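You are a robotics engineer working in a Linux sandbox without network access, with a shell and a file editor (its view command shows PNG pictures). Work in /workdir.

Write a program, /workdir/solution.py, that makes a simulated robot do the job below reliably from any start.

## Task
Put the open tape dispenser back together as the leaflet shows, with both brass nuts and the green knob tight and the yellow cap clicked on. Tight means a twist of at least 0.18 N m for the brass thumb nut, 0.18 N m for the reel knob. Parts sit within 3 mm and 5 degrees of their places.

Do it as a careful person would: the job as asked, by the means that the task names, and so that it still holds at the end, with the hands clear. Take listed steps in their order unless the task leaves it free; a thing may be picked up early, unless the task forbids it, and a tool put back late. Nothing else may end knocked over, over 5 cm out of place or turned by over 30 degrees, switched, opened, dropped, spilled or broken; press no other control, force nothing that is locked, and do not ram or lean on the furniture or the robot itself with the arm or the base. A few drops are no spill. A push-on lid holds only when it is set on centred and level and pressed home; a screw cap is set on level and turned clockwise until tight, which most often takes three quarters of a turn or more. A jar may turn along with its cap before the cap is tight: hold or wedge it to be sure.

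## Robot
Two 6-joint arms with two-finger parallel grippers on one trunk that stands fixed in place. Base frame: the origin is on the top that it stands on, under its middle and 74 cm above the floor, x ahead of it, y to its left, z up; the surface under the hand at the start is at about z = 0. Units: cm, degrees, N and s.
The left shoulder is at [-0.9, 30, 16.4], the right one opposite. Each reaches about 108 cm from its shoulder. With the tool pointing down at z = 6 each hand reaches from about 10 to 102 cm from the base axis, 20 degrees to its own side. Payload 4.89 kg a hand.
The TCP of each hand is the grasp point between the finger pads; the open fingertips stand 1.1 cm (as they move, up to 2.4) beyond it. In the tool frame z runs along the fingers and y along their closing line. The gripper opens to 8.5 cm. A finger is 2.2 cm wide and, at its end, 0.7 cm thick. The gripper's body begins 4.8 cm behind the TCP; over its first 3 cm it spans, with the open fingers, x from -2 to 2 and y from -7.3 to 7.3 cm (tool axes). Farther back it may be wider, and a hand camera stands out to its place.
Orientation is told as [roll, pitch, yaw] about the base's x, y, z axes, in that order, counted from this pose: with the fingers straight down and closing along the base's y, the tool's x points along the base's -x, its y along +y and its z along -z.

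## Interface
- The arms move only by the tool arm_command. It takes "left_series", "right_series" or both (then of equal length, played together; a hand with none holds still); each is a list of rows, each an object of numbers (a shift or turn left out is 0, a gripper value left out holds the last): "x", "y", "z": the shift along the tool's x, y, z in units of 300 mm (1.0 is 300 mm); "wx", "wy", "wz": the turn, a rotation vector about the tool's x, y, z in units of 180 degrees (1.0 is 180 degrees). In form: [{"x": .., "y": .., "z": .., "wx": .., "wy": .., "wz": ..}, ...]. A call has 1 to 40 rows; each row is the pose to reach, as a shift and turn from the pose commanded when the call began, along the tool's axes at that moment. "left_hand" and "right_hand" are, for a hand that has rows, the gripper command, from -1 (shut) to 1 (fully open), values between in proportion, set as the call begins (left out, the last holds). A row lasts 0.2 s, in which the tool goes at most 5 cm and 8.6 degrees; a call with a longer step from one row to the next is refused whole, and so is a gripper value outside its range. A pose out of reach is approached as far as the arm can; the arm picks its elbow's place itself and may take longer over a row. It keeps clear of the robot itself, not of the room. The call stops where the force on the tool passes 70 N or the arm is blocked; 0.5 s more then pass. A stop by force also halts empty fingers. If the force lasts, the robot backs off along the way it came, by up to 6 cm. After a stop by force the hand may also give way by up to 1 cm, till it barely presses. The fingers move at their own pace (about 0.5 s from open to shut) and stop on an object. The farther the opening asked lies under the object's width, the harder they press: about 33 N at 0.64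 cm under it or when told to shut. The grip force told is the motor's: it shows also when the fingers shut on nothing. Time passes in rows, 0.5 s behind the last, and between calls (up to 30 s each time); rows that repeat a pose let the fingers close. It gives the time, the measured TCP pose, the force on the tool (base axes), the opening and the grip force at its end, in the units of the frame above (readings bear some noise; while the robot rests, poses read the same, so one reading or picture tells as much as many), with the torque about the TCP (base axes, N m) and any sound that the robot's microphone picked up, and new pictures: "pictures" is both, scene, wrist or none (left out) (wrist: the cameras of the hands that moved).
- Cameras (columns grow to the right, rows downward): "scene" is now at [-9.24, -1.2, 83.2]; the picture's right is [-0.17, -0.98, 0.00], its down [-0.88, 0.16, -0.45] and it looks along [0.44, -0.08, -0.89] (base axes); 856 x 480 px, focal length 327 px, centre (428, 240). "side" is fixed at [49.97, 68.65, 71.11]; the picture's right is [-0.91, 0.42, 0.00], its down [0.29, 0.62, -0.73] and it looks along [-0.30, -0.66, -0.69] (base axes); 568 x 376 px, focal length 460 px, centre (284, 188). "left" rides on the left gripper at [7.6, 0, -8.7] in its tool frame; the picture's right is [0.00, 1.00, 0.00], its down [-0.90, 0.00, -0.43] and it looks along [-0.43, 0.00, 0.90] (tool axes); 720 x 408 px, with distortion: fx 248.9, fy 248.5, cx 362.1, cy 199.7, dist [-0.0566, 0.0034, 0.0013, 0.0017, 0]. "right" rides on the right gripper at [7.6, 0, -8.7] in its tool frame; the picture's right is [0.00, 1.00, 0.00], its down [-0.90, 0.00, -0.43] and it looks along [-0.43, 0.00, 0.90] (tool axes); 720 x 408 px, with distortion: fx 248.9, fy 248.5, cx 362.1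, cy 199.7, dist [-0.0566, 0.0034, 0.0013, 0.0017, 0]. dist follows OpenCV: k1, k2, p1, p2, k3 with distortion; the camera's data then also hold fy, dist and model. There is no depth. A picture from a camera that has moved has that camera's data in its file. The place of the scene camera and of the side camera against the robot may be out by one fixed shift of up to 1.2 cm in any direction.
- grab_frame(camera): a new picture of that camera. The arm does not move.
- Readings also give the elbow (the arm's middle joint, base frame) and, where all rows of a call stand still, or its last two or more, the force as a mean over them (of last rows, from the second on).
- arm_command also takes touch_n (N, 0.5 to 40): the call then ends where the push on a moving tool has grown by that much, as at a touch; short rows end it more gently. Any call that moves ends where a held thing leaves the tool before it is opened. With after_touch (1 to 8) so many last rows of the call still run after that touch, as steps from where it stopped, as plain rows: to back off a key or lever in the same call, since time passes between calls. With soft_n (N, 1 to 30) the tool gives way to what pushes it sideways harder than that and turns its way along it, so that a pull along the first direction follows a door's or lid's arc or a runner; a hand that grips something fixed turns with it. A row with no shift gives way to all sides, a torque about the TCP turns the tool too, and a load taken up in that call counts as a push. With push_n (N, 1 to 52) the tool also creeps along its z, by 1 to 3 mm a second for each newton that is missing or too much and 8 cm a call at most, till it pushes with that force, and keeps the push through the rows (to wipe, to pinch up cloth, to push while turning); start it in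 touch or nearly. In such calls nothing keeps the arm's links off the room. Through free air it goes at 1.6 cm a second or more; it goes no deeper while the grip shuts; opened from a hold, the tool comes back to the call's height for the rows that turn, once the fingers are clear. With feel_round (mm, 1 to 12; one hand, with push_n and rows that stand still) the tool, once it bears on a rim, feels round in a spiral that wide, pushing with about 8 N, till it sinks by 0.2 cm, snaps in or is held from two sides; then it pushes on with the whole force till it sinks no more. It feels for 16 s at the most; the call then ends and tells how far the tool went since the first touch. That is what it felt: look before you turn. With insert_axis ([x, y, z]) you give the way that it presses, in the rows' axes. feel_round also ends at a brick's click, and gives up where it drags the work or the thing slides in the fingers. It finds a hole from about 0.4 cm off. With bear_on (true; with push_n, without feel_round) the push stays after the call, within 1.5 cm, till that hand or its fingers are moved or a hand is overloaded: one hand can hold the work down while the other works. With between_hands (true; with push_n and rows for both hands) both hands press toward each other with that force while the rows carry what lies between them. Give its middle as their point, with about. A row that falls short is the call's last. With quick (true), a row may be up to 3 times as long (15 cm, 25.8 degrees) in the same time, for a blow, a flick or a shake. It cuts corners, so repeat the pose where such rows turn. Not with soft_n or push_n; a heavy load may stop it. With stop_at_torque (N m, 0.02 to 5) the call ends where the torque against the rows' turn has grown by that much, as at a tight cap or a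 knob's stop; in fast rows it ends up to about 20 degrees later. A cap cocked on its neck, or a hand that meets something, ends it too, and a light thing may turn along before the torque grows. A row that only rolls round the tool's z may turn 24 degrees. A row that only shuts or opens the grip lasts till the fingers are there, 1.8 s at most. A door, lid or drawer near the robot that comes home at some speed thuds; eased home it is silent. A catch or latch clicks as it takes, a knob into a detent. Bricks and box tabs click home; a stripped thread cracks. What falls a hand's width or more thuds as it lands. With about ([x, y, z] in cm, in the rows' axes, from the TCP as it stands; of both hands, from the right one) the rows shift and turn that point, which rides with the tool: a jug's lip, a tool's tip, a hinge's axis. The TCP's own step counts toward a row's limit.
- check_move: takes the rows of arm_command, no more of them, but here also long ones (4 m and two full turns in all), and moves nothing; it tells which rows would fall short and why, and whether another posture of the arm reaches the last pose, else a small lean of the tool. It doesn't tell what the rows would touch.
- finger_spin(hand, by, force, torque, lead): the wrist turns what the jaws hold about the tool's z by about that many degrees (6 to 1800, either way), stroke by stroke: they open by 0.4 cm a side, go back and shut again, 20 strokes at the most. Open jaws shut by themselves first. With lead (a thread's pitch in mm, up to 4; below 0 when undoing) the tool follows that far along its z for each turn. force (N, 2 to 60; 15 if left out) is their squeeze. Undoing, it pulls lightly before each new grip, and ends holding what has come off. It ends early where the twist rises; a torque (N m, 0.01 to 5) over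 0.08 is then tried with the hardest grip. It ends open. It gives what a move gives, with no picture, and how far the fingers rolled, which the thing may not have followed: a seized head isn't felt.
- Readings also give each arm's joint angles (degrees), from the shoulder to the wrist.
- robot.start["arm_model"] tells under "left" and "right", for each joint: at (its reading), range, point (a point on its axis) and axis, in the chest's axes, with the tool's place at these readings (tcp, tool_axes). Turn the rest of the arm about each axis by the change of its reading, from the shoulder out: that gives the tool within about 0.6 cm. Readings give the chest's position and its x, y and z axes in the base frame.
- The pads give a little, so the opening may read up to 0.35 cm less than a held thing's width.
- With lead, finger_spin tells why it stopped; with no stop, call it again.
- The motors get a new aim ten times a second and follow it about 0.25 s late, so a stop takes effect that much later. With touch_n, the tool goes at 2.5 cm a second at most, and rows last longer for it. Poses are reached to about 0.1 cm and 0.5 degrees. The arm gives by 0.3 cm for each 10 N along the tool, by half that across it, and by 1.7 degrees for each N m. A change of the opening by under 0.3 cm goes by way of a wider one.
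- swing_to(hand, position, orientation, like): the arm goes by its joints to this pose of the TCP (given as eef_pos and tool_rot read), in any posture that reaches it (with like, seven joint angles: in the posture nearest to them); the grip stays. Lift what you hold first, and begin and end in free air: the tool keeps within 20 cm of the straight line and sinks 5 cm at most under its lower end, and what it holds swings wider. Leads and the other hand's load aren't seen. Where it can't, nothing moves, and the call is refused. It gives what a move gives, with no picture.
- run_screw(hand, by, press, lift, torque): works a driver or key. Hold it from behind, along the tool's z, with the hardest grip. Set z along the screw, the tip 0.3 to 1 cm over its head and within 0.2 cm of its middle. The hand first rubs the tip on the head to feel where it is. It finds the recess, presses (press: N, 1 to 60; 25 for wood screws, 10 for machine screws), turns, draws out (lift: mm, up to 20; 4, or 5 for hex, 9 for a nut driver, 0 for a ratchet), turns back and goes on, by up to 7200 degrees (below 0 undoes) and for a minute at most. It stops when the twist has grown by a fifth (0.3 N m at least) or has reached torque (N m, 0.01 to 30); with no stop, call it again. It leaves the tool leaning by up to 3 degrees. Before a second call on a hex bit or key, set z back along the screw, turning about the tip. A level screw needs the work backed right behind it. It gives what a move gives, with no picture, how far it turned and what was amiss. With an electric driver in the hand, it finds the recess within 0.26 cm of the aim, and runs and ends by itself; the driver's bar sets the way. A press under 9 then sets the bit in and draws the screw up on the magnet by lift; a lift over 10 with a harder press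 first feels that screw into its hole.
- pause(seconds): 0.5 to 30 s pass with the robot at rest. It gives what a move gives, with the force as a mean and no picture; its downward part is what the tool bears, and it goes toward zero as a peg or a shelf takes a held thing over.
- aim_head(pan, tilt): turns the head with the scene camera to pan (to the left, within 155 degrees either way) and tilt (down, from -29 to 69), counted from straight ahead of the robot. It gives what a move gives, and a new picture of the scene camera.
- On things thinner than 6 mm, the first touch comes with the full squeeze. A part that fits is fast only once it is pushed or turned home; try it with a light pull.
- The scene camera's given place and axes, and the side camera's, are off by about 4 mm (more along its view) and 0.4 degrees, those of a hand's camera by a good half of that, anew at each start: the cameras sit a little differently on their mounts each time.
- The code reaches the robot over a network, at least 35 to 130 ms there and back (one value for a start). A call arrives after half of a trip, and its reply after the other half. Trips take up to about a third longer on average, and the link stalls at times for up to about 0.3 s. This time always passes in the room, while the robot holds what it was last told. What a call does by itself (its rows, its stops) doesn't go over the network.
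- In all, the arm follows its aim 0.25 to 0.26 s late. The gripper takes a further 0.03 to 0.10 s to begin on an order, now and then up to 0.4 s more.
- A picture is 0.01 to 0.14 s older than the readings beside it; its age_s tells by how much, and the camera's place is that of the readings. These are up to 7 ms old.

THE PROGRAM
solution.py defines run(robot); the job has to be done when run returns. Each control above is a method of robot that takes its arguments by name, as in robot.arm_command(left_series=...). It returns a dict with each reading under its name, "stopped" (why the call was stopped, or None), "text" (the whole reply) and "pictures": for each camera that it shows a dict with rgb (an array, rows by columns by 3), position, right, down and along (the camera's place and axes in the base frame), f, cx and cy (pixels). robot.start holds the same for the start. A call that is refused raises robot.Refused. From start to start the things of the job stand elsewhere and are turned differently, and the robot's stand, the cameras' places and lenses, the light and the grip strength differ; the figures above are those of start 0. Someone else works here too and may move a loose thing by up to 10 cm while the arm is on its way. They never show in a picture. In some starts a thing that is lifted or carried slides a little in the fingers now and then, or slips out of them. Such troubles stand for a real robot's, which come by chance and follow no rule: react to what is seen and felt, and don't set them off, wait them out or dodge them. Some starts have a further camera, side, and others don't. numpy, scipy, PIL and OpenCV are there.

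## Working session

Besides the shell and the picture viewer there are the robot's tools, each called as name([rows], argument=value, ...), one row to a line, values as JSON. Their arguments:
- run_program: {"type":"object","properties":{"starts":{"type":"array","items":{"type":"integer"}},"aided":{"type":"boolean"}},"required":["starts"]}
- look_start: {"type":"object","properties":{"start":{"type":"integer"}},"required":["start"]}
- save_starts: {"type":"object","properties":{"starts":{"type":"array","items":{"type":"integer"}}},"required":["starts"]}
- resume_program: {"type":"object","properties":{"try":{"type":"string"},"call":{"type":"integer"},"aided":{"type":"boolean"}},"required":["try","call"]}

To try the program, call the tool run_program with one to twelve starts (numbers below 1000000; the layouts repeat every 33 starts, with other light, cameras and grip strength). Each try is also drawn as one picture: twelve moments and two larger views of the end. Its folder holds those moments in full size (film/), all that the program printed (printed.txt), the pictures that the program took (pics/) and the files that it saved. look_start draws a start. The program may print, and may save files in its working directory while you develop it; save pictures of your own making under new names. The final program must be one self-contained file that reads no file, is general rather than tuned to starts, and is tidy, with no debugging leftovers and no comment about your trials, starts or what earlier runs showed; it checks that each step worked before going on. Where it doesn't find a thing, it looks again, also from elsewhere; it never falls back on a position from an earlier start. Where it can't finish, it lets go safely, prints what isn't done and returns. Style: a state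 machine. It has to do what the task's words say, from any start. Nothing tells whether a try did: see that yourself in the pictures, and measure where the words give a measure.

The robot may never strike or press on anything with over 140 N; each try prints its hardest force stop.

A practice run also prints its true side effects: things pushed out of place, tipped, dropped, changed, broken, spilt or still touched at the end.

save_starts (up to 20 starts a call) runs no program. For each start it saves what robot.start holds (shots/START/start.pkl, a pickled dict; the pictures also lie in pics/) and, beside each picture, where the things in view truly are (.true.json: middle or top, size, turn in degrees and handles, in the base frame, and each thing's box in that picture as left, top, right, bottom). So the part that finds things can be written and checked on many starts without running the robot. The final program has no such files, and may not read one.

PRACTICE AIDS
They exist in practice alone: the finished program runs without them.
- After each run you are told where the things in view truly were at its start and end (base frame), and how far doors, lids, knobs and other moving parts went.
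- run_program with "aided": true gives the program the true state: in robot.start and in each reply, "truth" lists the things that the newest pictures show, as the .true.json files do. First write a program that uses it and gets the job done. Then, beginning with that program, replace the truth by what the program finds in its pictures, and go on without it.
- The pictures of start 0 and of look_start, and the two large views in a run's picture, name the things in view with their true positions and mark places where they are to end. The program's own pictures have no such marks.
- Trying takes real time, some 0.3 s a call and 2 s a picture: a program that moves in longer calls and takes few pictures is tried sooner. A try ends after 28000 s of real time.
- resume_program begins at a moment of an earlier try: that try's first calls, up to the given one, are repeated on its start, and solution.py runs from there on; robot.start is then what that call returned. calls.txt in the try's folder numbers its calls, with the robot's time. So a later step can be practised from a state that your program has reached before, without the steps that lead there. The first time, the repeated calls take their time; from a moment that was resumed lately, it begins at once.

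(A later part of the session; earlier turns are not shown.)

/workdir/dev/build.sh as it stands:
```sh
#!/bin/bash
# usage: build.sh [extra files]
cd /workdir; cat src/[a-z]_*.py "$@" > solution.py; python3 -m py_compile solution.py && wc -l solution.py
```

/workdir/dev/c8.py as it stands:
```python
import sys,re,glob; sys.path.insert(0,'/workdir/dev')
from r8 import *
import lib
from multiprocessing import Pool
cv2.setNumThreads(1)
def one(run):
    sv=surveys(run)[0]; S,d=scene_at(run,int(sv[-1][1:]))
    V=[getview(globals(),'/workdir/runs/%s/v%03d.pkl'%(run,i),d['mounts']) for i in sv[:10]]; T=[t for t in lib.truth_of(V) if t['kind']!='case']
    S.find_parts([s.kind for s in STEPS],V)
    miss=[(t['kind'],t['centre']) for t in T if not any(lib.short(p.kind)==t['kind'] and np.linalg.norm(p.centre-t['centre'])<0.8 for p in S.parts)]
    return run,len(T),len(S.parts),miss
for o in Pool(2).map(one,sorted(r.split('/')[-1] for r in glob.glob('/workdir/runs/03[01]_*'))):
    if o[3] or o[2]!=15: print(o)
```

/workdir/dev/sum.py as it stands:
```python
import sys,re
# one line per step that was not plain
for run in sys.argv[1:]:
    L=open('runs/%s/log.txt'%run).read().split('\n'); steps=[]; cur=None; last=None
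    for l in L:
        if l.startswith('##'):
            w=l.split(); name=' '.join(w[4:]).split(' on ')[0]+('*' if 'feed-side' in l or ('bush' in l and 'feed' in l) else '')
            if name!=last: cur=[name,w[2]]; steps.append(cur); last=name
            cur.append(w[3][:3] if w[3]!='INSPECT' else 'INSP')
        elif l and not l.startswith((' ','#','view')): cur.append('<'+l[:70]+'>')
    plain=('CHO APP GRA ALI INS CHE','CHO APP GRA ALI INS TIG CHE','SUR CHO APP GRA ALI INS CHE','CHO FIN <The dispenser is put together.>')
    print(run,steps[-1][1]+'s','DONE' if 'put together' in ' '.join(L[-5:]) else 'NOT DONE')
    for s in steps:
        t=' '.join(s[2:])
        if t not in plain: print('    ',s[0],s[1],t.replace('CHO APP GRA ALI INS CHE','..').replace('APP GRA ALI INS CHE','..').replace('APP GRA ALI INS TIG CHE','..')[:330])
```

```bash
cd /workdir; python dev/sum.py 034_start115; grep -A60 "## .*APPROACH" runs/034_start115/log.txt | head -36 | cut -c1-230; cat runs/032_start108/calls.txt | sed -n '280,312p' | tr '\n' ';'; ls runs/032_start108/pics/*.png | grep -v /000_ | grep -v scene | sed -n '74,78p'; grep -n grab_frame runs/032_start108/calls.txt | sed -n '74,77p'
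```

```text
034_start115 1462s DONE
     reel hub 0 SUR CHO INSP APP GRA SET APP INSP SUR CHO INSP APP GRA ALI <Trouble in align, with 4 steps to go: a part left the fingers> REL CHE SUR CHO INSP ..
## 51 954 APPROACH reel hub on the spindle
  964.8 r n39 {'right_hand': 0.73} -> [38.23 -9.51  9.29] [0.0, -24.1, 123.1] F[-0.9  0.  -0.8] T[0.   0.01 0.01] w7.33 g0 
view 22 right true [39.0, -10.3, 2.6] tilt 135 off(tool) [-0.08  0.08 -0.15]
# approach False [ 39.   -10.15   2.43] [-0.07  0.12  0.  ] 0.26
## 53 965 GRASP reel hub on the spindle
  965.9 r n2 {'right_hand': 0.35} -> [38.51 -9.23  7.7 ] [0.0, -24.1, 123.1] F[ 0.4 -0.1  0.2] T[ 0.01 -0.02 -0.01] w5.73 g0 
  967.4 r n2 {'touch_n': 5} -> [38.44 -9.34  6.22] [0.0, -24.1, 123.1] F[ 0.7 -0.2  0.7] T[-0.03  0.02 -0.02] w5.73 g0 
  969.0 r n4 {'right_hand': -1.0} -> [38.45 -9.35  6.23] [0.0, -24.1, 123.1] F[-0.3  1.4 -0.3] T[-0.01  0.02  0.  ] w4.24 g29 
view 23 right true [39.1, -10.3, 2.5] tilt 135 off(tool) [ 0.13 -0.   -0.13]
# grip [0.02 0.   0.01] 136.25 0.51
## 57 969 SET_DOWN reel hub on the spindle
  977.1 r n36 {} -> [ 37.78 -21.99   6.23] [-0.3, 51.9, -90.3] F[-0.4  1.1 -1.3] T[-0.07 -0.03  0.  ] w4.24 g29 
  979.2 r n9 {'touch_n': 3} -> [ 37.9  -21.91   4.81] [-0.3, 51.9, -90.3] F[-0.3 -0.1 -0.8] T[-0.01 -0.02 -0.02] w4.24 g29 ["stopped in row 7 (right hand): the force on the tool changed by as much as was asked; the commanded pose 
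  980.8 r n4 {'right_hand': 0.35} -> [ 37.9  -21.91   4.8 ] [-0.3, 51.9, -90.3] F[0.9 0.8 0.2] T[-0.01  0.03 -0.01] w5.78 g0 
  982.6 r n6 {} -> [ 38.   -28.14   9.72] [-0.2, 51.9, -90.3] F[ 0.   0.2 -0.2] T[-0.01 -0.01  0.  ] w5.78 g0 
  984.0 r n4 {} -> [ 37.88 -28.13  15.96] [-0.3, 51.9, -90.3] F[ 0.  -1.   0.4] T[-0.02 -0.01  0.02] w5.78 g0 
## 62 984 APPROACH reel hub on the spindle
  988.8 r n20 {'right_hand': 0.31} -> [ 37.93 -17.91   9.41] [0.0, -0.1, 15.4] F[ 0.1 -0.1 -0.1] T[-0.01  0.02 -0.02] w5.61 g0 
view 24 right true [41.7, -20.1, 2.3] tilt 0 off(tool) [-3.1  -3.06  0.01]
# approach True [ 38.62 -17.83   2.3 ] [0.72 0.14 0.  ] -0.18
## 64 989 INSPECT reel hub on the spindle
  994.1 r n22 {'right_hand': -0.86} -> [ 34.48 -11.93  10.29] [-0.3, 24.9, 119.6] F[-0.5  0.4  0.1] T[-0.01 -0.04 -0.01] w0.56 g0 
view 25 right true [41.7, -20.1, 2.3] tilt 0 off(tool) [ 3.38 -2.24  1.58]
  998.7 r n19 {'right_hand': -0.86} -> [ 39.24 -17.41  12.96] [-0.1, -10.1, 30.0] F[-0.2  0.  -0.6] T[0.01 0.01 0.01] w0.56 g0 
view 26 right true [41.7, -20.1, 2.3] tilt 0 off(tool) [-2.19 -3.74  0.4 ]
  1003.4 r n19 {'right_hand': -0.86} -> [ 41.36 -23.97  10.54] [0.1, 25.1, -60.1] F[-0.2  0.4  0.7] T[0.01 0.01 0.01] w0.56 g0 
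view 27 right true [41.7, -20.1, 2.3] tilt 0 off(tool) [-3.39  2.23 -1.58]
  1007.6 r n17 {'right_hand': -0.86} -> [ 36.99 -19.15  13.14] [0.0, -10.0, -130.1] F[0.3 0.4 0.1] T[0.03 0.   0.01] w0.56 g0 
view 28 right true [41.7, -20.1, 2.3] tilt 0 off(tool) [ 0.8   4.28 -0.14]
# inspect 4 [ 40.02 -18.84   2.54] 134.75 0.11
## 72 1008 SURVEY reel hub on the spindle
  1011.5 r n13 {} -> [ 44.25 -66.91  34.23] [0.2, -0.1, -50.0] F[ 0.  -0.1  0.3] T[ 0.01 -0.01  0.02] w0.56 g0 
  1016.5 l n18 {'left_hand': -0.86} -> [28.94 12.12 27.89] [0.1, 11.1, -76.8] F[-0.1  0.1  0.2] T[0.   0.01 0.01] w0.52 g0 
view 29 left true [41.7, -20.1, 2.3] tilt 0 off(tool) [-2.89  3.21 -0.56]
  1019.1 l n9 {'left_hand': -0.86} -> [34.39 14.5  31.95] [0.1, 21.9, -26.0] F[-0.7 -0.4  0.2] T[ 0.02 -0.02 -0.01] w0.52 g0 
view 30 left true [41.7, -20.1, 2.3] tilt 0 off(tool) [-4.03 -0.25 -1.62]
280 845.9 s arm_command;281 845.9 s grab_frame;282 849.4 s arm_command;283 849.4 s grab_frame;284 852.7 s arm_command;285 852.7 s grab_frame;286 859.7 s arm_command;287 866.1 s arm_command;288 866.1 s grab_frame;289 867.2 s arm_command;290 868.7 s arm_command;291 869.6 s arm_command;292 870.6 s arm_command;293 872.2 s arm_command;294 872.2 s grab_frame;295 875.3 s arm_command;296 875.4 s grab_frame;297 876.9 s arm_command;298 877.9 s arm_command;299 879.6 s arm_command;300 882.8 s arm_command;301 883.6 s arm_command;302 885.0 s arm_command;303 885.1 s grab_frame;304 886.7 s arm_command;305 888.6 s arm_command;306 894.0 s arm_command;307 894.8 s arm_command;308 898.1 s arm_command;309 900.2 s arm_command;310 901.8 s arm_command;311 903.3 s arm_command;312 908.9 s arm_command;runs/032_start108/pics/310_right.png
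runs/032_start108/pics/312_right.png
runs/032_start108/pics/317_right.png
runs/032_start108/pics/319_right.png
runs/032_start108/pics/321_right.png
270:270 827.9 s grab_frame
272:272 831.3 s grab_frame
277:277 838.6 s grab_frame
279:279 842.5 s grab_frame
```

```bash
cd /workdir && grep -B14 -A8 "^Trouble" runs/034_start115/log.txt | cut -c1-250; grep -A12 "INSERT tape" runs/034_start115/log.txt | cut -c1-250; grep -A9 "## .* INSERT tape" runs/031_start82/log.txt | cut -c1-420
```

```text
# inspect 4 [ 41.77 -20.01   2.3 ] 0.0 0.54
## 102 1078 APPROACH reel hub on the spindle
  1084.9 r n28 {'right_hand': 0.31} -> [ 41.65 -20.13   9.32] [-0.1, 0.0, 15.5] F[-0.7  0.2  0.4] T[-0.05  0.02 -0.01] w5.60 g0 
view 43 right true [41.7, -20.1, 2.3] tilt 0 off(tool) [ 0.09 -0.07  0.  ]
# approach True [ 41.71 -20.04   2.3 ] [-0.06 -0.04  0.  ] 0.43
## 104 1085 GRASP reel hub on the spindle
  1086.1 r n2 {'right_hand': -0.06} -> [ 41.75 -20.02   7.53] [-0.1, 0.0, 15.5] F[0.  0.1 0. ] T[-0.01  0.    0.  ] w4.01 g0 
  1087.8 r n2 {'touch_n': 5} -> [ 41.76 -20.01   5.02] [-0.1, 0.0, 15.5] F[ 0.4  0.1 -0.2] T[ 0.   -0.01 -0.01] w4.01 g0 
  1088.8 r n2 {'touch_n': 5} -> [ 41.75 -20.03   5.12] [-0.1, 0.0, 15.5] F[-0.3 -0.6 -0.4] T[-0.01  0.01  0.02] w4.01 g0 
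  1090.5 r n4 {'right_hand': -1.0} -> [ 41.75 -20.03   5.12] [-0.1, -0.1, 15.5] F[ 0.5 -1.2 -0.2] T[-0.02 -0.03  0.02] w2.57 g29 
view 44 right true [41.7, -20.1, 2.3] tilt 0 off(tool) [ 0.02 -0.05  0.  ]
# grip [-0.01  0.02  0.  ] 0.1 0.46
## 109 1090 ALIGN reel hub on the spindle
  1093.3 r n10 {} -> [36.18  0.16 18.25] [-0.3, -0.2, 45.7] F[0.1 0.  0.4] T[ 0.03 -0.02  0.  ] w0.00 g23 ['heard: thud', 'stopped in row 10 (right hand): the held thing left the tool; the commanded pose is now the measured one']
Trouble in align, with 4 steps to go: a part left the fingers
## 110 1093 RELEASE reel hub on the spindle
  1095.1 r n4 {'right_hand': -0.06} -> [36.18  0.16 18.24] [-0.2, -0.2, 45.7] F[-0.5  0.   0.7] T[-0.01  0.   -0.01] w4.00 g0 
  1096.3 r n3 {} -> [36.18  0.16 18.24] [-0.2, -0.2, 45.7] F[ 0.1  0.1 -0.2] T[ 0.02  0.01 -0.02] w4.00 g0 
## 112 1096 CHECK reel hub on the spindle
view 45 right true [40.9, -12.8, 2.3] tilt 0 off(tool) [-4.62  5.64 -0.  ]
# case [ 0.05 -0.15  0.  ] 0.23 0.73
# check 1 4.9 5.0 -0.39
  1097.5 l n1 {} -> [44.49 67.19 34.21] [0.1, 0.1, 49.9] F[-0.7  0.5  0.6] T[-0.01 -0.01 -0.03] w0.52 g0 
## 179 1223 INSERT tape roll on the spindle
  1225.0 r n2 {'touch_n': 5} -> [32.77  2.99 15.01] [0.0, -0.3, 45.2] F[ 0.  -0.1 -2. ] T[ 0.04  0.02 -0.01] w1.69 g28 
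# engage [ 0.04 -0.03 12.45]
  1227.6 r n3 {'touch_n': 6} -> [32.69  2.83 11.04] [0.1, -0.2, 45.2] F[-0.1 -0.1  0. ] T[ 0.02  0.03 -0.02] w1.69 g29 ["stopped in row 2 (right hand): the force on the tool changed by as much as was asked; the commanded pose now lies on the row's li
  1234.7 r n2 {'push_n': 10, 'feel_round': 4} -> [32.9   3.15  9.86] [-0.2, -0.2, 44.6] F[-0.5  1.3  1. ] T[0.02 0.05 0.  ] w1.69 g29 ['the right tool went since the first touch: [0.19, 0.28, -1.1]', 'stopped in row 2 (right hand): it sank and bears 
# inserted 6.31 6.25
  1236.3 r n4 {'right_hand': -0.29} -> [32.9   3.15  9.86] [-0.2, -0.2, 44.6] F[ 0.1 -0.1  0. ] T[ 0.01 -0.01  0.02] w3.00 g0 
  1237.7 r n4 {} -> [32.89  3.13 15.81] [-0.2, -0.2, 44.6] F[ 0.8 -0.2 -0.5] T[-0.02 -0.01  0.01] w3.00 g0 
## 184 1238 CHECK tape roll on the spindle
view 71 right true [36.1, 0.0, 7.3] tilt 0 off(tool) [-22.44  27.7   -6.32]
# case [-0.04 -0.01  0.  ] 0.05 0.7
# check 1 6.45 6.25 0.71
## 185 1238 CHOOSE reel flange on the spindle
```

```bash
cd /workdir && time python dev/c8.py; dev/build.sh dev/rec.py
```

```text
('031_start93', 15, 15, [('feed', [28.1, -7.9, 1.5])])
1797 solution.py
real	2m5.337s
user	3m52.178s
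sys	0m0.852s
```

run_program(starts=[132,137,141,148,133,136,140,144,145,146,147,149])

```text
start 132: the program ran to its end; ended at 1452 s after 497 calls; force stops 0; side effects: none; picture: runs/035_start132/film.png
truly, at the start (base frame, cm): open dispenser case middle [34.0, -14.5, 5.6], turned -93.0 degrees; brass bush middle [30.1, 10.6, 1.3], turned -6.0 degrees; pillar sleeve middle [45.8, 30.3, 2.0], turned 55.0 degrees; pillar sleeve middle [14.9, 0.2, 2.0], turned 136.0 degrees; ribbed feed roller middle [45.3, 1.8, 1.2], turned 90.0 degrees; rubber pinch roller middle [20.5, -5.8, 1.5], turned -11.0 degrees; bridge bar middle [40.7, 12.0, 2.3], turned 0.0 degrees; guide spool middle [47.5, -6.1, 2.0], turned -128.0 degrees; reel hub middle [15.6, -26.4, 2.3], turned -110.0 degrees; small tape roll middle [50.3, -46.7, 1.0], turned 9.0 degrees; reel flange middle [33.0, -49.1, 0.8], turned -124.0 degrees; brass thumb nut middle [10.5, -9.6, 0.8], turned -176.0 degrees; brass thumb nut middle [12.2, -14.4, 0.8], turned -52.0 degrees; shaft cap middle [40.1, -37.2, 0.7], turned 19.0 degrees; dispenser leaflet middle [64.4, -15.6, 13.3], turned -91.0 degrees
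truly, at the end (base frame, cm): open dispenser case middle [33.8, -14.6, 5.6], turned -92.0 degrees; pillar sleeve middle [28.5, -6.6, 7.0], turned 70.0 degrees; pillar sleeve middle [39.7, -7.0, 7.0], turned 104.0 degrees; ribbed feed roller middle [32.9, -6.8, 7.4], turned -180.0 degrees; rubber pinch roller middle [35.3, -6.9, 7.4], turned -40.0 degrees; bridge bar middle [34.1, -6.8, 9.3], turned 88.0 degrees; guide spool middle [28.9, -11.9, 7.0], turned -98.0 degrees; reel hub middle [35.0, -19.6, 7.3], turned -80.0 degrees; small tape roll middle [35.0, -19.5, 7.3], turned 53.0 degrees; reel flange middle [35.0, -19.6, 9.0], turned -48.0 degrees; brass thumb nut middle [28.5, -6.6, 10.3], turned 17.0 degrees; brass thumb nut middle [39.7, -7.1, 10.3], turned -145.0 degrees; shaft cap middle [28.9, -11.8, 9.7], turned 63.0 degrees; reel knob middle [35.0, -19.7, 10.6], turned -44.0 degrees
Trouble in align, with 7 steps to go: a part left the fingers
The dispenser is put together.

start 137: the program ran to its end; ended at 1267 s after 414 calls; force stops 0; side effects: none; picture: runs/035_start137/film.png
truly, at the start (base frame, cm): open dispenser case middle [20.5, 0.0, 5.6], turned -178.0 degrees; brass bush middle [11.8, 28.4, 0.5], turned -84.0 degrees; pillar sleeve middle [34.3, 7.7, 2.0], turned 13.0 degrees; brass bush middle [51.2, 21.9, 0.5], turned -56.0 degrees; pillar sleeve middle [48.4, 30.4, 2.0], turned 44.0 degrees; ribbed feed roller middle [17.7, 45.1, 1.5], turned -9.0 degrees; rubber pinch roller middle [25.9, 41.3, 2.3], turned -75.0 degrees; bridge bar middle [40.7, 32.0, 2.3], turned 0.0 degrees; guide spool middle [33.7, 11.9, 2.0], turned 170.0 degrees; reel hub middle [46.2, -5.4, 2.3], turned -87.0 degrees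; small tape roll middle [45.2, -23.3, 1.0], turned -93.0 degrees; reel flange middle [16.4, -25.5, 0.8], turned -169.0 degrees; brass thumb nut middle [11.0, 23.3, 0.8], turned -19.0 degrees; brass thumb nut middle [45.1, 16.5, 0.8], turned -17.0 degrees; shaft cap middle [46.4, 10.8, 0.7], turned 71.0 degrees; reel knob middle [34.9, -12.3, 0.8], turned -95.0 degrees
truly, at the end (base frame, cm): open dispenser case middle [20.4, -0.1, 5.6], turned -178.0 degrees; brass bush middle [28.1, 1.5, 5.5], turned -68.0 degrees; pillar sleeve middle [27.9, 5.8, 7.0], turned -2.0 degrees; brass bush middle [28.3, -1.0, 5.5], turned -138.0 degrees; pillar sleeve middle [28.4, -5.4, 7.0], turned -2.0 degrees; ribbed feed roller middle [28.2, 1.4, 7.4], turned 94.0 degrees; rubber pinch roller middle [28.3, -1.0, 7.4], turned -59.0 degrees; bridge bar middle [28.2, 0.3, 9.3], turned -177.0 degrees; guide spool middle [22.8, 5.0, 7.0], turned -130.0 degrees; reel hub middle [15.5, -1.7, 7.3], turned -56.0 degrees; small tape roll middle [15.5, -1.6, 7.3], turned -32.0 degrees; reel flange middle [15.4, -1.7, 9.0], turned -153.0 degrees; brass thumb nut middle [28.0, 5.8, 10.3], turned -102.0 degrees; brass thumb nut middle [28.5, -5.4, 10.3], turned -48.0 degrees; shaft cap middle [22.8, 5.0, 9.7], turned 57.0 degrees; reel knob middle [15.5, -1.7, 10.6], turned -86.0 degrees
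Trouble in approach, with 12 steps to go: out of reach
The dispenser is put together.

start 141: the program ran to its end; ended at 1190 s after 384 calls; force stops 0; side effects: none; picture: runs/035_start141/film.png
truly, at the start (base frame, cm): open dispenser case middle [25.8, -2.3, 5.6], turned 93.0 degrees; brass bush middle [29.0, 30.6, 1.3], turned -82.0 degrees; pillar sleeve middle [21.9, 33.8, 2.0], turned 159.0 degrees; brass bush middle [44.5, 37.8, 0.8], turned -27.0 degrees; pillar sleeve middle [30.8, 26.7, 2.8], turned 119.0 degrees; ribbed feed roller middle [35.3, 22.2, 2.3], turned 56.0 degrees; rubber pinch roller middle [16.8, 27.6, 1.5], turned 59.0 degrees; bridge bar middle [40.7, 32.0, 2.3], turned 0.0 degrees; guide spool middle [23.4, -36.8, 2.0], turned -47.0 degrees; reel hub middle [44.5, -5.4, 2.3], turned -122.0 degrees; small tape roll middle [39.4, -27.8, 1.0], turned 94.0 degrees; reel flange middle [24.6, -25.1, 0.8], turned -127.0 degrees; brass thumb nut middle [48.3, 16.4, 0.8], turned 144.0 degrees; brass thumb nut middle [29.6, 41.4, 1.6], turned -36.0 degrees; shaft cap middle [57.2, -29.1, 0.7], turned -136.0 degrees; reel knob middle [37.7, 7.3, 0.8], turned 88.0 degrees
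truly, at the end (base frame, cm): open dispenser case middle [25.6, -2.2, 5.6], turned 92.0 degrees; brass bush middle [24.6, -10.0, 5.5], turned -173.0 degrees; pillar sleeve middle [31.4, -9.8, 7.0], turned 142.0 degrees; brass bush middle [27.1, -9.9, 5.5], turned -81.0 degrees; pillar sleeve middle [20.2, -10.1, 7.0], turned 87.0 degrees; ribbed feed roller middle [27.1, -9.9, 7.4], turned 61.0 degrees; rubber pinch roller middle [24.7, -10.0, 7.4], turned 13.0 degrees; bridge bar middle [25.8, -10.0, 9.3], turned -88.0 degrees; guide spool middle [30.7, -4.6, 7.0], turned -62.0 degrees; reel hub middle [24.1, 2.8, 7.3], turned -107.0 degrees; small tape roll middle [24.1, 2.8, 7.3], turned 154.0 degrees; reel flange middle [24.1, 2.9, 9.0], turned -112.0 degrees; brass thumb nut middle [20.3, -10.1, 10.3], turned 100.0 degrees; brass thumb nut middle [31.4, -9.8, 10.3], turned -131.0 degrees; shaft cap middle [30.7, -4.6, 9.7], turned -91.0 degrees; reel knob middle [24.0, 2.8, 10.6], turned 74.0 degrees
The dispenser is put together.

start 148: the program ran to its end; ended at 1107 s after 361 calls; force stops 0; side effects: none; picture: runs/035_start148/film.png
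truly, at the start (base frame, cm): open dispenser case middle [34.8, 5.0, 5.6], turned -90.0 degrees; brass bush middle [36.7, 33.2, 1.3], turned -95.0 degrees; pillar sleeve middle [45.2, 10.1, 2.0], turned 175.0 degrees; brass bush middle [47.0, 6.3, 0.5], turned -95.0 degrees; pillar sleeve middle [46.1, 0.4, 2.0], turned 160.0 degrees; ribbed feed roller middle [37.2, 48.8, 1.5], turned -23.0 degrees; rubber pinch roller middle [17.1, 26.5, 1.5], turned -16.0 degrees; bridge bar middle [40.7, 32.0, 2.3], turned 0.0 degrees; guide spool middle [18.3, 20.6, 2.0], turned -172.0 degrees; reel hub middle [36.3, -15.9, 2.3], turned -91.0 degrees; small tape roll middle [39.4, -35.5, 1.0], turned -62.0 degrees; reel flange middle [14.4, -16.5, 0.8], turned 93.0 degrees; brass thumb nut middle [20.6, -1.4, 0.8], turned 86.0 degrees; brass thumb nut middle [20.9, 4.5, 0.8], turned 152.0 degrees; shaft cap middle [26.2, -11.0, 0.7], turned 153.0 degrees; reel knob middle [52.7, -20.3, 0.8], turned 39.0 degrees
truly, at the end (base frame, cm): open dispenser case middle [34.5, 5.0, 5.6], turned -91.0 degrees; brass bush middle [35.9, 12.8, 5.5], turned -96.0 degrees; pillar sleeve middle [29.1, 12.9, 7.0], turned 161.0 degrees; pillar sleeve middle [40.2, 12.8, 7.0], turned 176.0 degrees; ribbed feed roller middle [33.4, 12.8, 7.4], turned -53.0 degrees; rubber pinch roller middle [35.9, 12.8, 7.4], turned -76.0 degrees; bridge bar middle [34.6, 12.8, 9.3], turned -91.0 degrees; guide spool middle [29.6, 7.7, 7.0], turned -142.0 degrees; reel hub middle [35.9, 0.0, 7.3], turned -61.0 degrees; small tape roll middle [35.9, 0.0, 7.3], turned -1.0 degrees; reel flange middle [36.0, 0.1, 9.0], turned 121.0 degrees; brass thumb nut middle [40.2, 12.7, 10.3], turned 120.0 degrees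; brass thumb nut middle [29.0, 12.9, 10.3], turned 170.0 degrees; shaft cap middle [29.6, 7.7, 9.7], turned 167.0 degrees; reel knob middle [35.9, 0.0, 10.6], turned 110.0 degrees; roller bin middle [60.8, 61.0, 6.3], turned -88.0 degrees
The dispenser is put together.

start 133: the program ran to its end; ended at 1183 s after 391 calls; force stops 0; side effects: none; picture: runs/035_start133/film.png
truly, at the start (base frame, cm): open dispenser case middle [34.4, 13.0, 5.6], turned -94.0 degrees; brass bush middle [34.1, 40.2, 1.3], turned 136.0 degrees; pillar sleeve middle [20.2, 35.1, 2.0], turned -37.0 degrees; brass bush middle [6.5, 28.9, 0.5], turned 120.0 degrees; pillar sleeve middle [17.5, 23.8, 2.0], turned 47.0 degrees; ribbed feed roller middle [15.6, 54.2, 1.5], turned -141.0 degrees; rubber pinch roller middle [18.7, 18.2, 1.5], turned 140.0 degrees; bridge bar middle [40.7, 42.0, 2.3], turned 0.0 degrees; guide spool middle [17.9, 11.3, 2.0], turned 101.0 degrees; reel hub middle [39.9, -6.9, 2.3], turned -90.0 degrees; small tape roll middle [42.1, -21.4, 1.0], turned 16.0 degrees; reel flange middle [15.8, -15.4, 0.8], turned -169.0 degrees; brass thumb nut middle [34.9, 59.3, 0.8], turned 55.0 degrees; brass thumb nut middle [47.1, 16.2, 0.8], turned -82.0 degrees; shaft cap middle [31.5, -7.0, 0.7], turned 80.0 degrees; reel knob middle [29.2, -17.4, 0.8], turned 38.0 degrees
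truly, at the end (base frame, cm): open dispenser case middle [34.2, 12.9, 5.6], turned -95.0 degrees; pillar sleeve middle [40.4, 20.2, 7.0], turned -115.0 degrees; pillar sleeve middle [29.3, 21.1, 7.0], turned 18.0 degrees; ribbed feed roller middle [33.6, 20.8, 7.4], turned 162.0 degrees; rubber pinch roller middle [36.0, 20.5, 7.4], turned 80.0 degrees; bridge bar middle [34.9, 20.6, 9.3], turned -95.0 degrees; guide spool middle [29.4, 15.9, 7.0], turned 55.0 degrees; reel hub middle [35.1, 7.7, 7.3], turned -89.0 degrees; small tape roll middle [35.1, 7.7, 7.3], turned 59.0 degrees; reel flange middle [35.1, 7.7, 9.0], turned -170.0 degrees; brass thumb nut middle [29.2, 21.1, 10.3], turned -16.0 degrees; brass thumb nut middle [40.4, 20.2, 10.3], turned -107.0 degrees; shaft cap middle [29.4, 15.9, 9.7], turned 109.0 degrees; reel knob middle [35.1, 7.8, 10.6], turned 15.0 degrees; roller bin middle [60.8, 71.0, 6.3], turned -88.0 degrees
The dispenser is put together.

start 136: the program ran to its end; ended at 1186 s after 395 calls; force stops 0; side effects: none; picture: runs/035_start136/film.png
truly, at the start (base frame, cm): open dispenser case middle [38.1, -10.7, 5.6], turned -180.0 degrees; brass bush middle [48.0, 4.1, 0.5], turned -126.0 degrees; pillar sleeve middle [15.4, -8.8, 2.0], turned 34.0 degrees; brass bush middle [41.5, 0.5, 0.5], turned -83.0 degrees; pillar sleeve middle [31.2, 29.0, 2.8], turned -100.0 degrees; ribbed feed roller middle [19.7, 14.2, 1.5], turned -144.0 degrees; rubber pinch roller middle [30.0, 0.8, 1.5], turned 23.0 degrees; bridge bar middle [40.7, 17.0, 2.3], turned 0.0 degrees; guide spool middle [51.5, -52.0, 2.0], turned 174.0 degrees; reel hub middle [27.6, -30.0, 2.3], turned -106.0 degrees; small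 tape roll middle [49.9, -37.0, 1.0], turned 155.0 degrees; reel flange middle [26.7, -48.5, 0.8], turned 87.0 degrees; brass thumb nut middle [24.6, 28.8, 1.6], turned 132.0 degrees; brass thumb nut middle [9.7, -3.9, 0.8], turned -168.0 degrees; shaft cap middle [27.3, -39.7, 0.7], turned -97.0 degrees; reel knob middle [17.9, -31.4, 0.8], turned 46.0 degrees
truly, at the end (base frame, cm): open dispenser case middle [38.0, -10.6, 5.6], turned 179.0 degrees; brass bush middle [45.7, -11.9, 5.5], turned -67.0 degrees; pillar sleeve middle [45.7, -16.3, 7.0], turned 30.0 degrees; brass bush middle [45.8, -9.5, 5.5], turned -69.0 degrees; pillar sleeve middle [45.9, -5.1, 7.0], turned -147.0 degrees; ribbed feed roller middle [45.8, -9.5, 7.4], turned 169.0 degrees; rubber pinch roller middle [45.8, -11.9, 7.4], turned 25.0 degrees; bridge bar middle [45.8, -10.8, 9.3], turned -1.0 degrees; guide spool middle [40.7, -5.6, 7.0], turned -142.0 degrees; reel hub middle [33.0, -11.9, 7.3], turned -93.0 degrees; small tape roll middle [32.9, -11.9, 7.3], turned -144.0 degrees; reel flange middle [33.0, -11.8, 9.0], turned 146.0 degrees; brass thumb nut middle [45.7, -16.3, 10.3], turned 24.0 degrees; brass thumb nut middle [45.9, -5.1, 10.3], turned 38.0 degrees; shaft cap middle [40.6, -5.6, 9.7], turned -83.0 degrees; reel knob middle [32.9, -11.9, 10.6], turned 97.0 degrees
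The dispenser is put together.

start 140: the program ran to its end; ended at 1120 s after 357 calls; force stops 0; side effects: none; picture: runs/035_start140/film.png
truly, at the start (base frame, cm): open dispenser case middle [22.7, -4.3, 5.6], turned -88.0 degrees; brass bush middle [33.6, 30.0, 1.3], turned 44.0 degrees; pillar sleeve middle [35.5, 0.5, 2.0], turned -20.0 degrees; brass bush middle [45.3, 6.0, 0.5], turned -54.0 degrees; pillar sleeve middle [34.2, 23.8, 2.8], turned -165.0 degrees; ribbed feed roller middle [37.0, -14.1, 1.5], turned -126.0 degrees; rubber pinch roller middle [36.7, -9.2, 1.5], turned -10.0 degrees; bridge bar middle [40.7, 22.0, 2.3], turned 0.0 degrees; guide spool middle [46.3, -7.6, 2.0], turned -11.0 degrees; reel hub middle [45.8, -15.7, 2.3], turned 89.0 degrees; small tape roll middle [34.7, -40.8, 1.0], turned -4.0 degrees; reel flange middle [15.6, -23.9, 0.8], turned -78.0 degrees; brass thumb nut middle [7.9, 27.6, 0.8], turned -83.0 degrees; brass thumb nut middle [40.1, 32.3, 1.6], turned -17.0 degrees; reel knob middle [37.1, -30.0, 0.8], turned 126.0 degrees; dispenser leaflet middle [63.2, -2.5, 13.3], turned -93.0 degrees
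truly, at the end (base frame, cm): open dispenser case middle [22.2, -4.5, 5.6], turned -87.0 degrees; brass bush middle [23.0, 3.3, 5.5], turned 26.0 degrees; pillar sleeve middle [27.4, 3.5, 7.0], turned -6.0 degrees; brass bush middle [20.6, 3.2, 5.5], turned -21.0 degrees; pillar sleeve middle [16.2, 3.0, 7.0], turned 113.0 degrees; ribbed feed roller middle [20.6, 3.2, 7.4], turned -139.0 degrees; rubber pinch roller middle [23.0, 3.3, 7.4], turned -40.0 degrees; bridge bar middle [21.8, 3.4, 9.3], turned 93.0 degrees; guide spool middle [17.1, -2.1, 7.0], turned 18.0 degrees; reel hub middle [23.8, -9.4, 7.3], turned 109.0 degrees; small tape roll middle [23.9, -9.5, 7.3], turned 71.0 degrees; reel flange middle [23.8, -9.3, 9.0], turned -64.0 degrees; brass thumb nut middle [16.2, 3.0, 10.3], turned 146.0 degrees; brass thumb nut middle [27.4, 3.6, 10.3], turned -52.0 degrees; shaft cap middle [17.1, -2.1, 9.7], turned 139.0 degrees; reel knob middle [23.8, -9.4, 10.6], turned 122.0 degrees
The dispenser is put together.

start 144: the program ran to its end; ended at 992 s after 302 calls; force stops 0; side effects: none; picture: runs/035_start144/film.png
truly, at the start (base frame, cm): open dispenser case middle [34.8, -15.0, 5.6], turned -90.0 degrees; brass bush middle [11.0, 20.6, 0.5], turned -85.0 degrees; pillar sleeve middle [18.1, 8.9, 2.0], turned 12.0 degrees; brass bush middle [25.6, 20.3, 1.3], turned -110.0 degrees; pillar sleeve middle [17.0, 22.1, 2.0], turned -156.0 degrees; ribbed feed roller middle [36.3, 30.7, 1.5], turned -15.0 degrees; rubber pinch roller middle [46.6, -2.2, 1.5], turned -19.0 degrees; bridge bar middle [40.7, 12.0, 2.3], turned 0.0 degrees; guide spool middle [52.6, -28.9, 2.0], turned -48.0 degrees; reel hub middle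 [38.2, -55.8, 2.3], turned -69.0 degrees; small tape roll middle [22.3, -34.9, 1.0], turned 104.0 degrees; reel flange middle [18.6, -52.1, 0.8], turned 14.0 degrees; brass thumb nut middle [35.4, 17.6, 1.6], turned 138.0 degrees; brass thumb nut middle [17.6, 17.2, 0.8], turned -86.0 degrees; shaft cap middle [49.7, -23.2, 0.7], turned 150.0 degrees; reel knob middle [40.7, -35.5, 0.8], turned -171.0 degrees
truly, at the end (base frame, cm): open dispenser case middle [34.4, -15.0, 5.6], turned -89.0 degrees; pillar sleeve middle [39.9, -7.1, 7.0], turned 14.0 degrees; pillar sleeve middle [28.7, -7.3, 7.0], turned 175.0 degrees; ribbed feed roller middle [33.1, -7.2, 7.4], turned -14.0 degrees; rubber pinch roller middle [35.6, -7.2, 7.4], turned -3.0 degrees; bridge bar middle [34.3, -7.2, 9.3], turned -89.0 degrees; guide spool middle [29.4, -12.5, 7.0], turned 27.0 degrees; reel hub middle [35.9, -20.0, 7.3], turned -10.0 degrees; small tape roll middle [35.9, -20.0, 7.3], turned 134.0 degrees; reel flange middle [35.9, -20.0, 9.0], turned -3.0 degrees; brass thumb nut middle [28.7, -7.3, 10.3], turned 155.0 degrees; brass thumb nut middle [39.9, -7.1, 10.3], turned -173.0 degrees; shaft cap middle [29.4, -12.5, 9.7], turned 180.0 degrees; reel knob middle [35.9, -20.0, 10.6], turned 167.0 degrees; dispenser leaflet middle [64.0, -3.0, 13.3], turned -92.0 degrees; roller bin middle [60.8, 41.0, 6.3], turned -88.0 degrees
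The dispenser is put together.

start 145: the program ran to its end; ended at 1097 s after 361 calls; force stops 0; side effects: none; picture: runs/035_start145/film.png
truly, at the start (base frame, cm): open dispenser case middle [20.9, -2.2, 5.6], turned 82.0 degrees; brass bush middle [29.8, 18.1, 1.3], turned -137.0 degrees; pillar sleeve middle [18.6, 15.2, 2.0], turned 92.0 degrees; brass bush middle [35.3, 20.9, 1.3], turned -53.0 degrees; pillar sleeve middle [45.0, 3.6, 2.0], turned 41.0 degrees; ribbed feed roller middle [37.7, -12.0, 1.5], turned 156.0 degrees; rubber pinch roller middle [19.5, 22.3, 1.5], turned -53.0 degrees; bridge bar middle [40.7, 22.0, 2.3], turned 0.0 degrees; guide spool middle [44.5, -3.6, 2.0], turned -167.0 degrees; reel hub middle [38.6, -25.5, 2.3], turned 103.0 degrees; small tape roll middle [50.1, -47.4, 1.0], turned 100.0 degrees; reel flange middle [32.4, -41.5, 0.8], turned 121.0 degrees; brass thumb nut middle [49.3, 13.8, 0.8], turned 36.0 degrees; brass thumb nut middle [13.8, 27.7, 0.8], turned -59.0 degrees; shaft cap middle [14.6, -16.7, 0.7], turned -140.0 degrees; reel knob middle [48.3, -20.4, 0.8], turned -53.0 degrees
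truly, at the end (base frame, cm): open dispenser case middle [20.7, -2.1, 5.6], turned 81.0 degrees; brass bush middle [18.2, -9.6, 5.5], turned -122.0 degrees; pillar sleeve middle [25.0, -10.7, 7.0], turned 77.0 degrees; brass bush middle [20.7, -10.0, 5.5], turned -54.0 degrees; pillar sleeve middle [13.9, -8.9, 7.0], turned 41.0 degrees; ribbed feed roller middle [20.6, -10.0, 7.4], turned 125.0 degrees; rubber pinch roller middle [18.2, -9.6, 7.4], turned -113.0 degrees; bridge bar middle [19.4, -9.8, 9.3], turned 80.0 degrees; guide spool middle [25.2, -5.5, 7.0], turned -128.0 degrees; reel hub middle [20.1, 3.0, 7.3], turned 149.0 degrees; small tape roll middle [20.1, 2.9, 7.3], turned -168.0 degrees; reel flange middle [20.1, 3.0, 9.0], turned -172.0 degrees; brass thumb nut middle [13.9, -8.9, 10.3], turned -5.0 degrees; brass thumb nut middle [25.0, -10.7, 10.3], turned -163.0 degrees; shaft cap middle [25.2, -5.5, 9.7], turned -65.0 degrees; reel knob middle [20.1, 3.1, 10.6], turned -55.0 degrees
Trouble in align, with 7 steps to go: a part left the fingers
The dispenser is put together.

start 146: the program ran to its end; ended at 1148 s after 360 calls; force stops 0; side effects: none; picture: runs/035_start146/film.png
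truly, at the start (base frame, cm): open dispenser case middle [23.7, 0.2, 5.6], turned -4.0 degrees; brass bush middle [23.8, 40.5, 0.7], turned -1.0 degrees; pillar sleeve middle [34.3, 17.7, 2.8], turned 88.0 degrees; brass bush middle [38.6, 38.6, 1.3], turned 138.0 degrees; pillar sleeve middle [7.0, 18.8, 2.0], turned -92.0 degrees; ribbed feed roller middle [43.3, 15.0, 1.5], turned 179.0 degrees; rubber pinch roller middle [32.0, 41.8, 1.5], turned -124.0 degrees; bridge bar middle [35.7, 27.0, 2.3], turned 0.0 degrees; guide spool middle [20.3, -25.1, 2.0], turned 12.0 degrees; reel hub middle [40.4, -18.4, 2.3], turned 105.0 degrees; small tape roll middle [34.1, -45.9, 1.0], turned -107.0 degrees; reel flange middle [6.3, -20.0, 0.8], turned -174.0 degrees; brass thumb nut middle [27.7, 20.7, 1.6], turned 74.0 degrees; brass thumb nut middle [29.1, 33.0, 1.6], turned -111.0 degrees; shaft cap middle [38.2, -32.8, 0.7], turned -91.0 degrees; reel knob middle [42.9, -6.5, 0.8], turned -17.0 degrees
truly, at the end (base frame, cm): open dispenser case middle [23.7, 0.1, 5.6], turned -5.0 degrees; brass bush middle [15.8, -0.4, 5.5], turned -26.0 degrees; pillar sleeve middle [16.5, 6.4, 7.0], turned 115.0 degrees; brass bush middle [16.1, 2.0, 5.5], turned 30.0 degrees; pillar sleeve middle [15.4, -4.7, 7.0], turned -106.0 degrees; ribbed feed roller middle [15.8, -0.4, 7.4], turned 102.0 degrees; rubber pinch roller middle [16.1, 2.1, 7.4], turned -166.0 degrees; bridge bar middle [15.9, 0.9, 9.3], turned -5.0 degrees; guide spool middle [20.6, -4.6, 7.0], turned 56.0 degrees; reel hub middle [28.8, 1.1, 7.3], turned 135.0 degrees; small tape roll middle [28.8, 1.1, 7.3], turned -17.0 degrees; reel flange middle [28.8, 1.1, 9.0], turned -145.0 degrees; brass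 thumb nut middle [16.5, 6.4, 10.3], turned 47.0 degrees; brass thumb nut middle [15.4, -4.7, 10.3], turned 173.0 degrees; shaft cap middle [20.7, -4.6, 9.7], turned -31.0 degrees; reel knob middle [28.8, 1.0, 10.6], turned -30.0 degrees
The dispenser is put together.

start 147: the program ran to its end; ended at 1068 s after 336 calls; force stops 0; side effects: none; picture: runs/035_start147/film.png
truly, at the start (base frame, cm): open dispenser case middle [38.2, -8.0, 5.6], turned -98.0 degrees; brass bush middle [31.0, 17.5, 1.3], turned 1.0 degrees; pillar sleeve middle [10.5, -7.5, 2.0], turned 153.0 degrees; brass bush middle [21.6, 7.9, 0.5], turned 76.0 degrees; pillar sleeve middle [32.2, 13.6, 2.8], turned -98.0 degrees; ribbed feed roller middle [28.6, 37.4, 1.5], turned 175.0 degrees; rubber pinch roller middle [19.1, 20.6, 1.5], turned -163.0 degrees; bridge bar middle [40.7, 22.0, 2.3], turned 0.0 degrees; guide spool middle [25.5, -6.8, 2.0], turned -44.0 degrees; reel hub middle [26.4, -31.2, 2.3], turned 92.0 degrees; small tape roll middle [41.4, -35.8, 1.0], turned 158.0 degrees; reel flange middle [31.3, -50.3, 0.8], turned -78.0 degrees; brass thumb nut middle [16.2, 28.4, 0.8], turned -30.0 degrees; brass thumb nut middle [58.5, 28.1, 0.8], turned 11.0 degrees; shaft cap middle [17.4, -10.4, 0.7], turned -144.0 degrees; reel knob middle [22.8, -15.0, 0.8], turned 170.0 degrees
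truly, at the end (base frame, cm): open dispenser case middle [37.6, -8.0, 5.6], turned -97.0 degrees; brass bush middle [39.9, -0.5, 5.5], turned 56.0 degrees; pillar sleeve middle [33.1, 0.4, 7.0], turned 139.0 degrees; brass bush middle [37.4, -0.2, 5.5], turned 60.0 degrees; pillar sleeve middle [44.2, -1.0, 7.0], turned -109.0 degrees; ribbed feed roller middle [37.4, -0.2, 7.4], turned 99.0 degrees; rubber pinch roller middle [39.9, -0.5, 7.4], turned 137.0 degrees; bridge bar middle [38.6, -0.3, 9.3], turned 83.0 degrees; guide spool middle [33.0, -4.8, 7.0], turned 16.0 degrees; reel hub middle [38.4, -13.2, 7.3], turned 114.0 degrees; small tape roll middle [38.4, -13.1, 7.3], turned -155.0 degrees; reel flange middle [38.5, -13.2, 9.0], turned 3.0 degrees; brass thumb nut middle [33.1, 0.4, 10.3], turned -122.0 degrees; brass thumb nut middle [44.2, -1.0, 10.3], turned -15.0 degrees; shaft cap middle [33.0, -4.8, 9.7], turned -161.0 degrees; reel knob middle [38.4, -13.2, 10.6], turned 113.0 degrees
The dispenser is put together.

start 149: the program ran to its end; ended at 1092 s after 367 calls; force stops 0; side effects: none; picture: runs/035_start149/film.png
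truly, at the start (base frame, cm): open dispenser case middle [30.0, 14.8, 5.6], turned 177.0 degrees; brass bush middle [27.3, 54.5, 1.3], turned -88.0 degrees; pillar sleeve middle [21.7, 44.6, 0.7], turned 91.0 degrees; brass bush middle [29.1, 59.7, 0.5], turned 82.0 degrees; pillar sleeve middle [30.8, 26.9, 0.7], turned 4.0 degrees; ribbed feed roller middle [16.3, 28.6, 1.5], turned 14.0 degrees; rubber pinch roller middle [27.9, 34.7, 2.3], turned 6.0 degrees; bridge bar middle [40.7, 42.0, 2.3], turned 0.0 degrees; guide spool middle [22.8, 2.1, 2.0], turned 82.0 degrees; reel hub middle [15.0, -22.8, 2.3], turned 16.0 degrees; small tape roll middle [38.2, -17.4, 1.0], turned 180.0 degrees; reel flange middle [53.8, -17.1, 0.8], turned 175.0 degrees; brass thumb nut middle [44.9, 23.4, 0.8], turned -110.0 degrees; brass thumb nut middle [34.0, 43.4, 1.6], turned 44.0 degrees; shaft cap middle [43.6, 3.3, 0.7], turned 152.0 degrees; reel knob middle [38.7, -4.0, 0.8], turned 98.0 degrees
truly, at the end (base frame, cm): open dispenser case middle [29.8, 15.0, 5.6], turned 177.0 degrees; brass bush middle [37.6, 15.8, 5.5], turned 97.0 degrees; pillar sleeve middle [37.3, 9.0, 7.0], turned -36.0 degrees; brass bush middle [37.5, 13.4, 5.5], turned -74.0 degrees; pillar sleeve middle [37.8, 20.2, 7.0], turned -97.0 degrees; ribbed feed roller middle [37.6, 15.9, 7.4], turned 29.0 degrees; rubber pinch roller middle [37.5, 13.4, 7.4], turned 6.0 degrees; bridge bar middle [37.6, 14.7, 9.3], turned 177.0 degrees; guide spool middle [32.6, 19.9, 7.0], turned 141.0 degrees; reel hub middle [24.7, 13.8, 7.3], turned 48.0 degrees; small tape roll middle [24.6, 13.8, 7.3], turned -150.0 degrees; reel flange middle [24.6, 13.9, 9.0], turned -170.0 degrees; brass thumb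 nut middle [37.8, 20.2, 10.3], turned -121.0 degrees; brass thumb nut middle [37.3, 9.1, 10.3], turned -26.0 degrees; shaft cap middle [32.6, 19.9, 9.7], turned 137.0 degrees; reel knob middle [24.7, 13.9, 10.6], turned 121.0 degrees
The dispenser is put together.
```

```bash
cd /workdir; python dev/sum.py $(ls runs | grep ^035_) | cut -c1-300
```

```text
035_start132 1449s DONE
     bush* 125 CHO APP GRA INSP SUR CHO INSP ..
     feed roller 301 CHO INSP APP GRA SET ..
     sleeve* 416 CHO APP GRA SET ..
     thumb nut* 684 CHO APP GRA ALI <Trouble in align, with 7 steps to go: a part left the fingers> REL CHE SUR CHO INSP APP GRA SET INSP APP GRA SET ..
     reel hub 1110 CHO APP INSP ..
     reel flange 1213 CHO APP GRA SET ..
035_start133 1181s DONE
     bush* 127 CHO APP GRA SET ..
     feed roller 229 CHO APP GRA SET APP INSP ..
     cap 806 CHO INSP ..
     reel hub 858 CHO APP INSP ..
035_start136 1184s DONE
     pinch roller 159 CHO APP INSP SUR ..
     cap 809 .. PRE CHE
     reel hub 854 CHO APP INSP ..
     reel flange 953 CHO APP GRA SET ..
035_start137 1264s DONE
     bush 0 SUR CHO APP GRA INSP SUR CHO INSP ..
     feed roller 329 CHO APP <Trouble in approach, with 12 steps to go: out of reach> CHO APP INSP APP GRA SET ..
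     sleeve* 466 CHO INSP ..
     cap 957 .. PRE CHE
035_start140 1118s DONE
     thumb nut* 503 CHO APP GRA INSP ..
     cap 795 CHO APP GRA SET ..
035_start141 1188s DONE
     bush* 138 CHO INSP APP GRA SET ..
     feed roller 250 CHO APP INSP SUR ..
     reel hub 908 CHO APP INSP ..
035_start144 991s DONE
     reel flange 766 CHO APP GRA SET ..
035_start145 1096s DONE
     thumb nut* 467 CHO APP GRA ALI <Trouble in align, with 7 steps to go: a part left the fingers> REL SUR CHO INSP ..
     reel flange 868 CHO APP GRA SET ..
035_start146 1146s DONE
     bush* 141 CHO INSP APP GRA SET ..
     pinch roller 228 CHO APP GRA SET ..
035_start147 1066s DONE
     reel flange 835 CHO APP GRA SET ..
035_start148 1105s DONE
     bush* 125 CHO APP INSP ..
     thumb nut 330 CHO APP INSP SUR CHO ..
     cap 806 .. PRE CHE
035_start149 1089s DONE
     bush* 144 CHO APP GRA SET ..
     sleeve 247 CHO INSP APP GRA SET ..
     sleeve* 320 CHO INSP APP GRA SET ..
     tape roll 861 CHO APP GRA ALI INS ALI INS CHE
```

```bash
cd /workdir && for r in 132 145; do grep -B8 "^Trouble" runs/035_start$r/log.txt | cut -c1-190; done; echo; grep -B3 -A22 "^Trouble" runs/035_start137/log.txt | grep -v "^view" | cut -c1-330 | head -16; echo; for r in 035 031; do for f in runs/${r}_*/log.txt; do awk '/^## /{h=($5=="reel" && $6=="hub")} h && /^# (approach|check)/{printf "%s%s ", substr($2,1,1), $NF}' $f; echo -n "| "; done; echo; done
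```

```text
  688.6 r n2 {'right_hand': -0.07} -> [10.48 -9.45  4.48] [0.2, -0.1, 57.5] F[ 0.  -0.2  0. ] T[-0.01 -0.02  0.  ] w3.94 g0 
  690.1 r n2 {'touch_n': 5} -> [10.43 -9.64  2.77] [0.2, -0.1, 57.5] F[ 0.   0.  -0.2] T[-0.01  0.   -0.01] w3.94 g0 
  691.0 r n2 {'touch_n': 5} -> [10.51 -9.56  2.78] [0.2, -0.1, 57.5] F[ 0.3 -0.9 -0.4] T[0.02 0.   0.02] w3.94 g0 
  692.6 r n4 {'right_hand': -1.0} -> [10.51 -9.43  2.8 ] [0.2, -0.1, 57.5] F[ 0.2 -0.1  0.6] T[0.01 0.04 0.  ] w2.59 g41 
view 78 right 
# grip [ 0.01  0.06 -0.  ] 0.2 0.71
## 268 693 ALIGN thumb nut on the feed-side stud
  695.6 r n12 {} -> [29.05 -6.46 16.12] [0.2, 0.2, 12.3] F[-0.1 -0.4  0.3] T[-0.02  0.01  0.02] w0.00 g30 ['heard: thud', 'stopped in row 11 (right hand): the held thing left the tool; the c
Trouble in align, with 7 steps to go: a part left the fingers
  484.9 r n2 {'touch_n': 5} -> [13.85 27.84  2.97] [-0.2, 0.3, 65.4] F[-0.5  0.2  0.3] T[ 0.02 -0.01 -0.02] w3.97 g0 
  485.9 r n2 {'touch_n': 5} -> [13.87 27.76  2.85] [-0.2, 0.3, 65.4] F[-0.2  0.  -0.1] T[-0.02  0.02 -0.02] w3.97 g0 
  486.9 r n2 {'touch_n': 5} -> [13.95 27.75  2.82] [-0.2, 0.3, 65.4] F[-0.5 -0.7 -0.1] T[-0.04  0.03  0.02] w3.97 g0 
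  488.5 r n4 {'right_hand': -1.0} -> [13.95 27.75  2.82] [-0.2, 0.3, 65.4] F[ 0.1 -1.2  0.6] T[0.01 0.01 0.01] w2.62 g40 
view 51 right 
# grip [-0.01 -0.04 -0.  ] 0.2 0.57
## 186 488 ALIGN thumb nut on the feed-side stud
  490.7 r n15 {} -> [20.67 18.47 15.61] [0.4, 0.1, 50.7] F[ 0.2 -0.5 -0.2] T[ 0.   -0.02 -0.01] w0.00 g32 ['stopped in row 7 (right hand): the held thing left the tool; the commanded pose is
Trouble in align, with 7 steps to go: a part left the fingers

## 147 329 APPROACH feed roller on the feed shaft
  333.5 r n17 {} -> [ 44.41 -67.2   34.33] [0.2, 0.0, -50.1] F[1.  0.4 0.2] T[-0.04  0.01  0.02] w3.83 g0 
  339.0 l n26 {'left_hand': 0.26} -> [18.98 44.69  8.46] [-0.4, 39.8, -13.5] F[ 0.3 -1.  -0.5] T[0.01 0.02 0.01] w5.34 g0 ["left hand out of reach, approached as far as the arm can: row 24 (row 24: the arm would meet the robot's body; short by 0.3 cm and 0.0 degrees)"]
Trouble in approach, with 12 steps to go: out of reach
## 149 339 CHOOSE feed roller on the feed shaft
## 149 339 APPROACH feed roller on the feed shaft
  346.4 l n32 {'left_hand': 0.26} -> [19.24 45.39  7.94] [-0.2, -39.1, -178.2] F[-0.6  0.2 -0.2] T[0.02 0.06 0.01] w5.34 g0 
# approach False [17.81 45.15  1.5 ] [-0.02 -0.09  0.  ] 0.39
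## 151 346 INSPECT feed roller on the feed shaft
  354.6 l n36 {'left_hand': -0.86} -> [22.48 39.76  9.35] [0.1, 25.3, -49.9] F[ 1.   0.6 -0.8] T[-0.01  0.02 -0.02] w0.63 g0 
  357.6 l n11 {'left_hand': -0.86} -> [23.39 44.31 10.63] [0.0, 14.9, -10.1] F[0.3 0.4 0.1] T[ 0.01 -0.03  0.  ] w0.63 g0 
  361.4 l n14 {'left_hand': -0.86} -> [23.46 49.7   9.54] [0.0, 25.0, 39.9] F[0.5 0.7 0.1] T[-0.01  0.    0.  ] w0.63 g0 
  366.9 l n23 {'left_hand': -0.86} -> [20.67 43.65 11.77] [-0.2, -35.0, 150.1] F[-0.3  0.8  0.4] T[-0.03 -0.01  0.01] w0.63 g0 
# inspect 4 [17.74 45.14  1.5 ] 0.0 0.77
## 159 367 APPROACH feed roller on the feed shaft
  370.5 l n11 {'left_hand': 0.26} -> [19.08 45.02  7.92] [-0.2, -39.0, -178.2] F[-0.5  0.4  0.5] T[0.01 0.   0.  ] w5.39 g0 

a0.36 a0.26 c0.51 | a0.22 a0.23 c0.29 c0.55 | a0.39 a0.38 c0.47 | a0.47 c0.5 | a0.43 c0.5 | a0.39 a0.37 c0.5 | a0.55 c0.56 | a0.42 c0.51 | a0.42 c0.49 | a0.44 c0.46 | a0.44 c0.47 | a0.44 c0.45 | 
a0.4 a0.38 c0.44 | a0.41 c0.53 | a0.5 c0.51 | a0.45 c0.54 | a0.4 a0.39 c0.45 | a0.44 c0.49 | a0.43 c0.5 | a0.44 c0.53 | a0.46 c0.5 | a0.47 c0.53 | a0.34 a0.35 c0.49 | a0.32 a0.38 c0.46 | 
```

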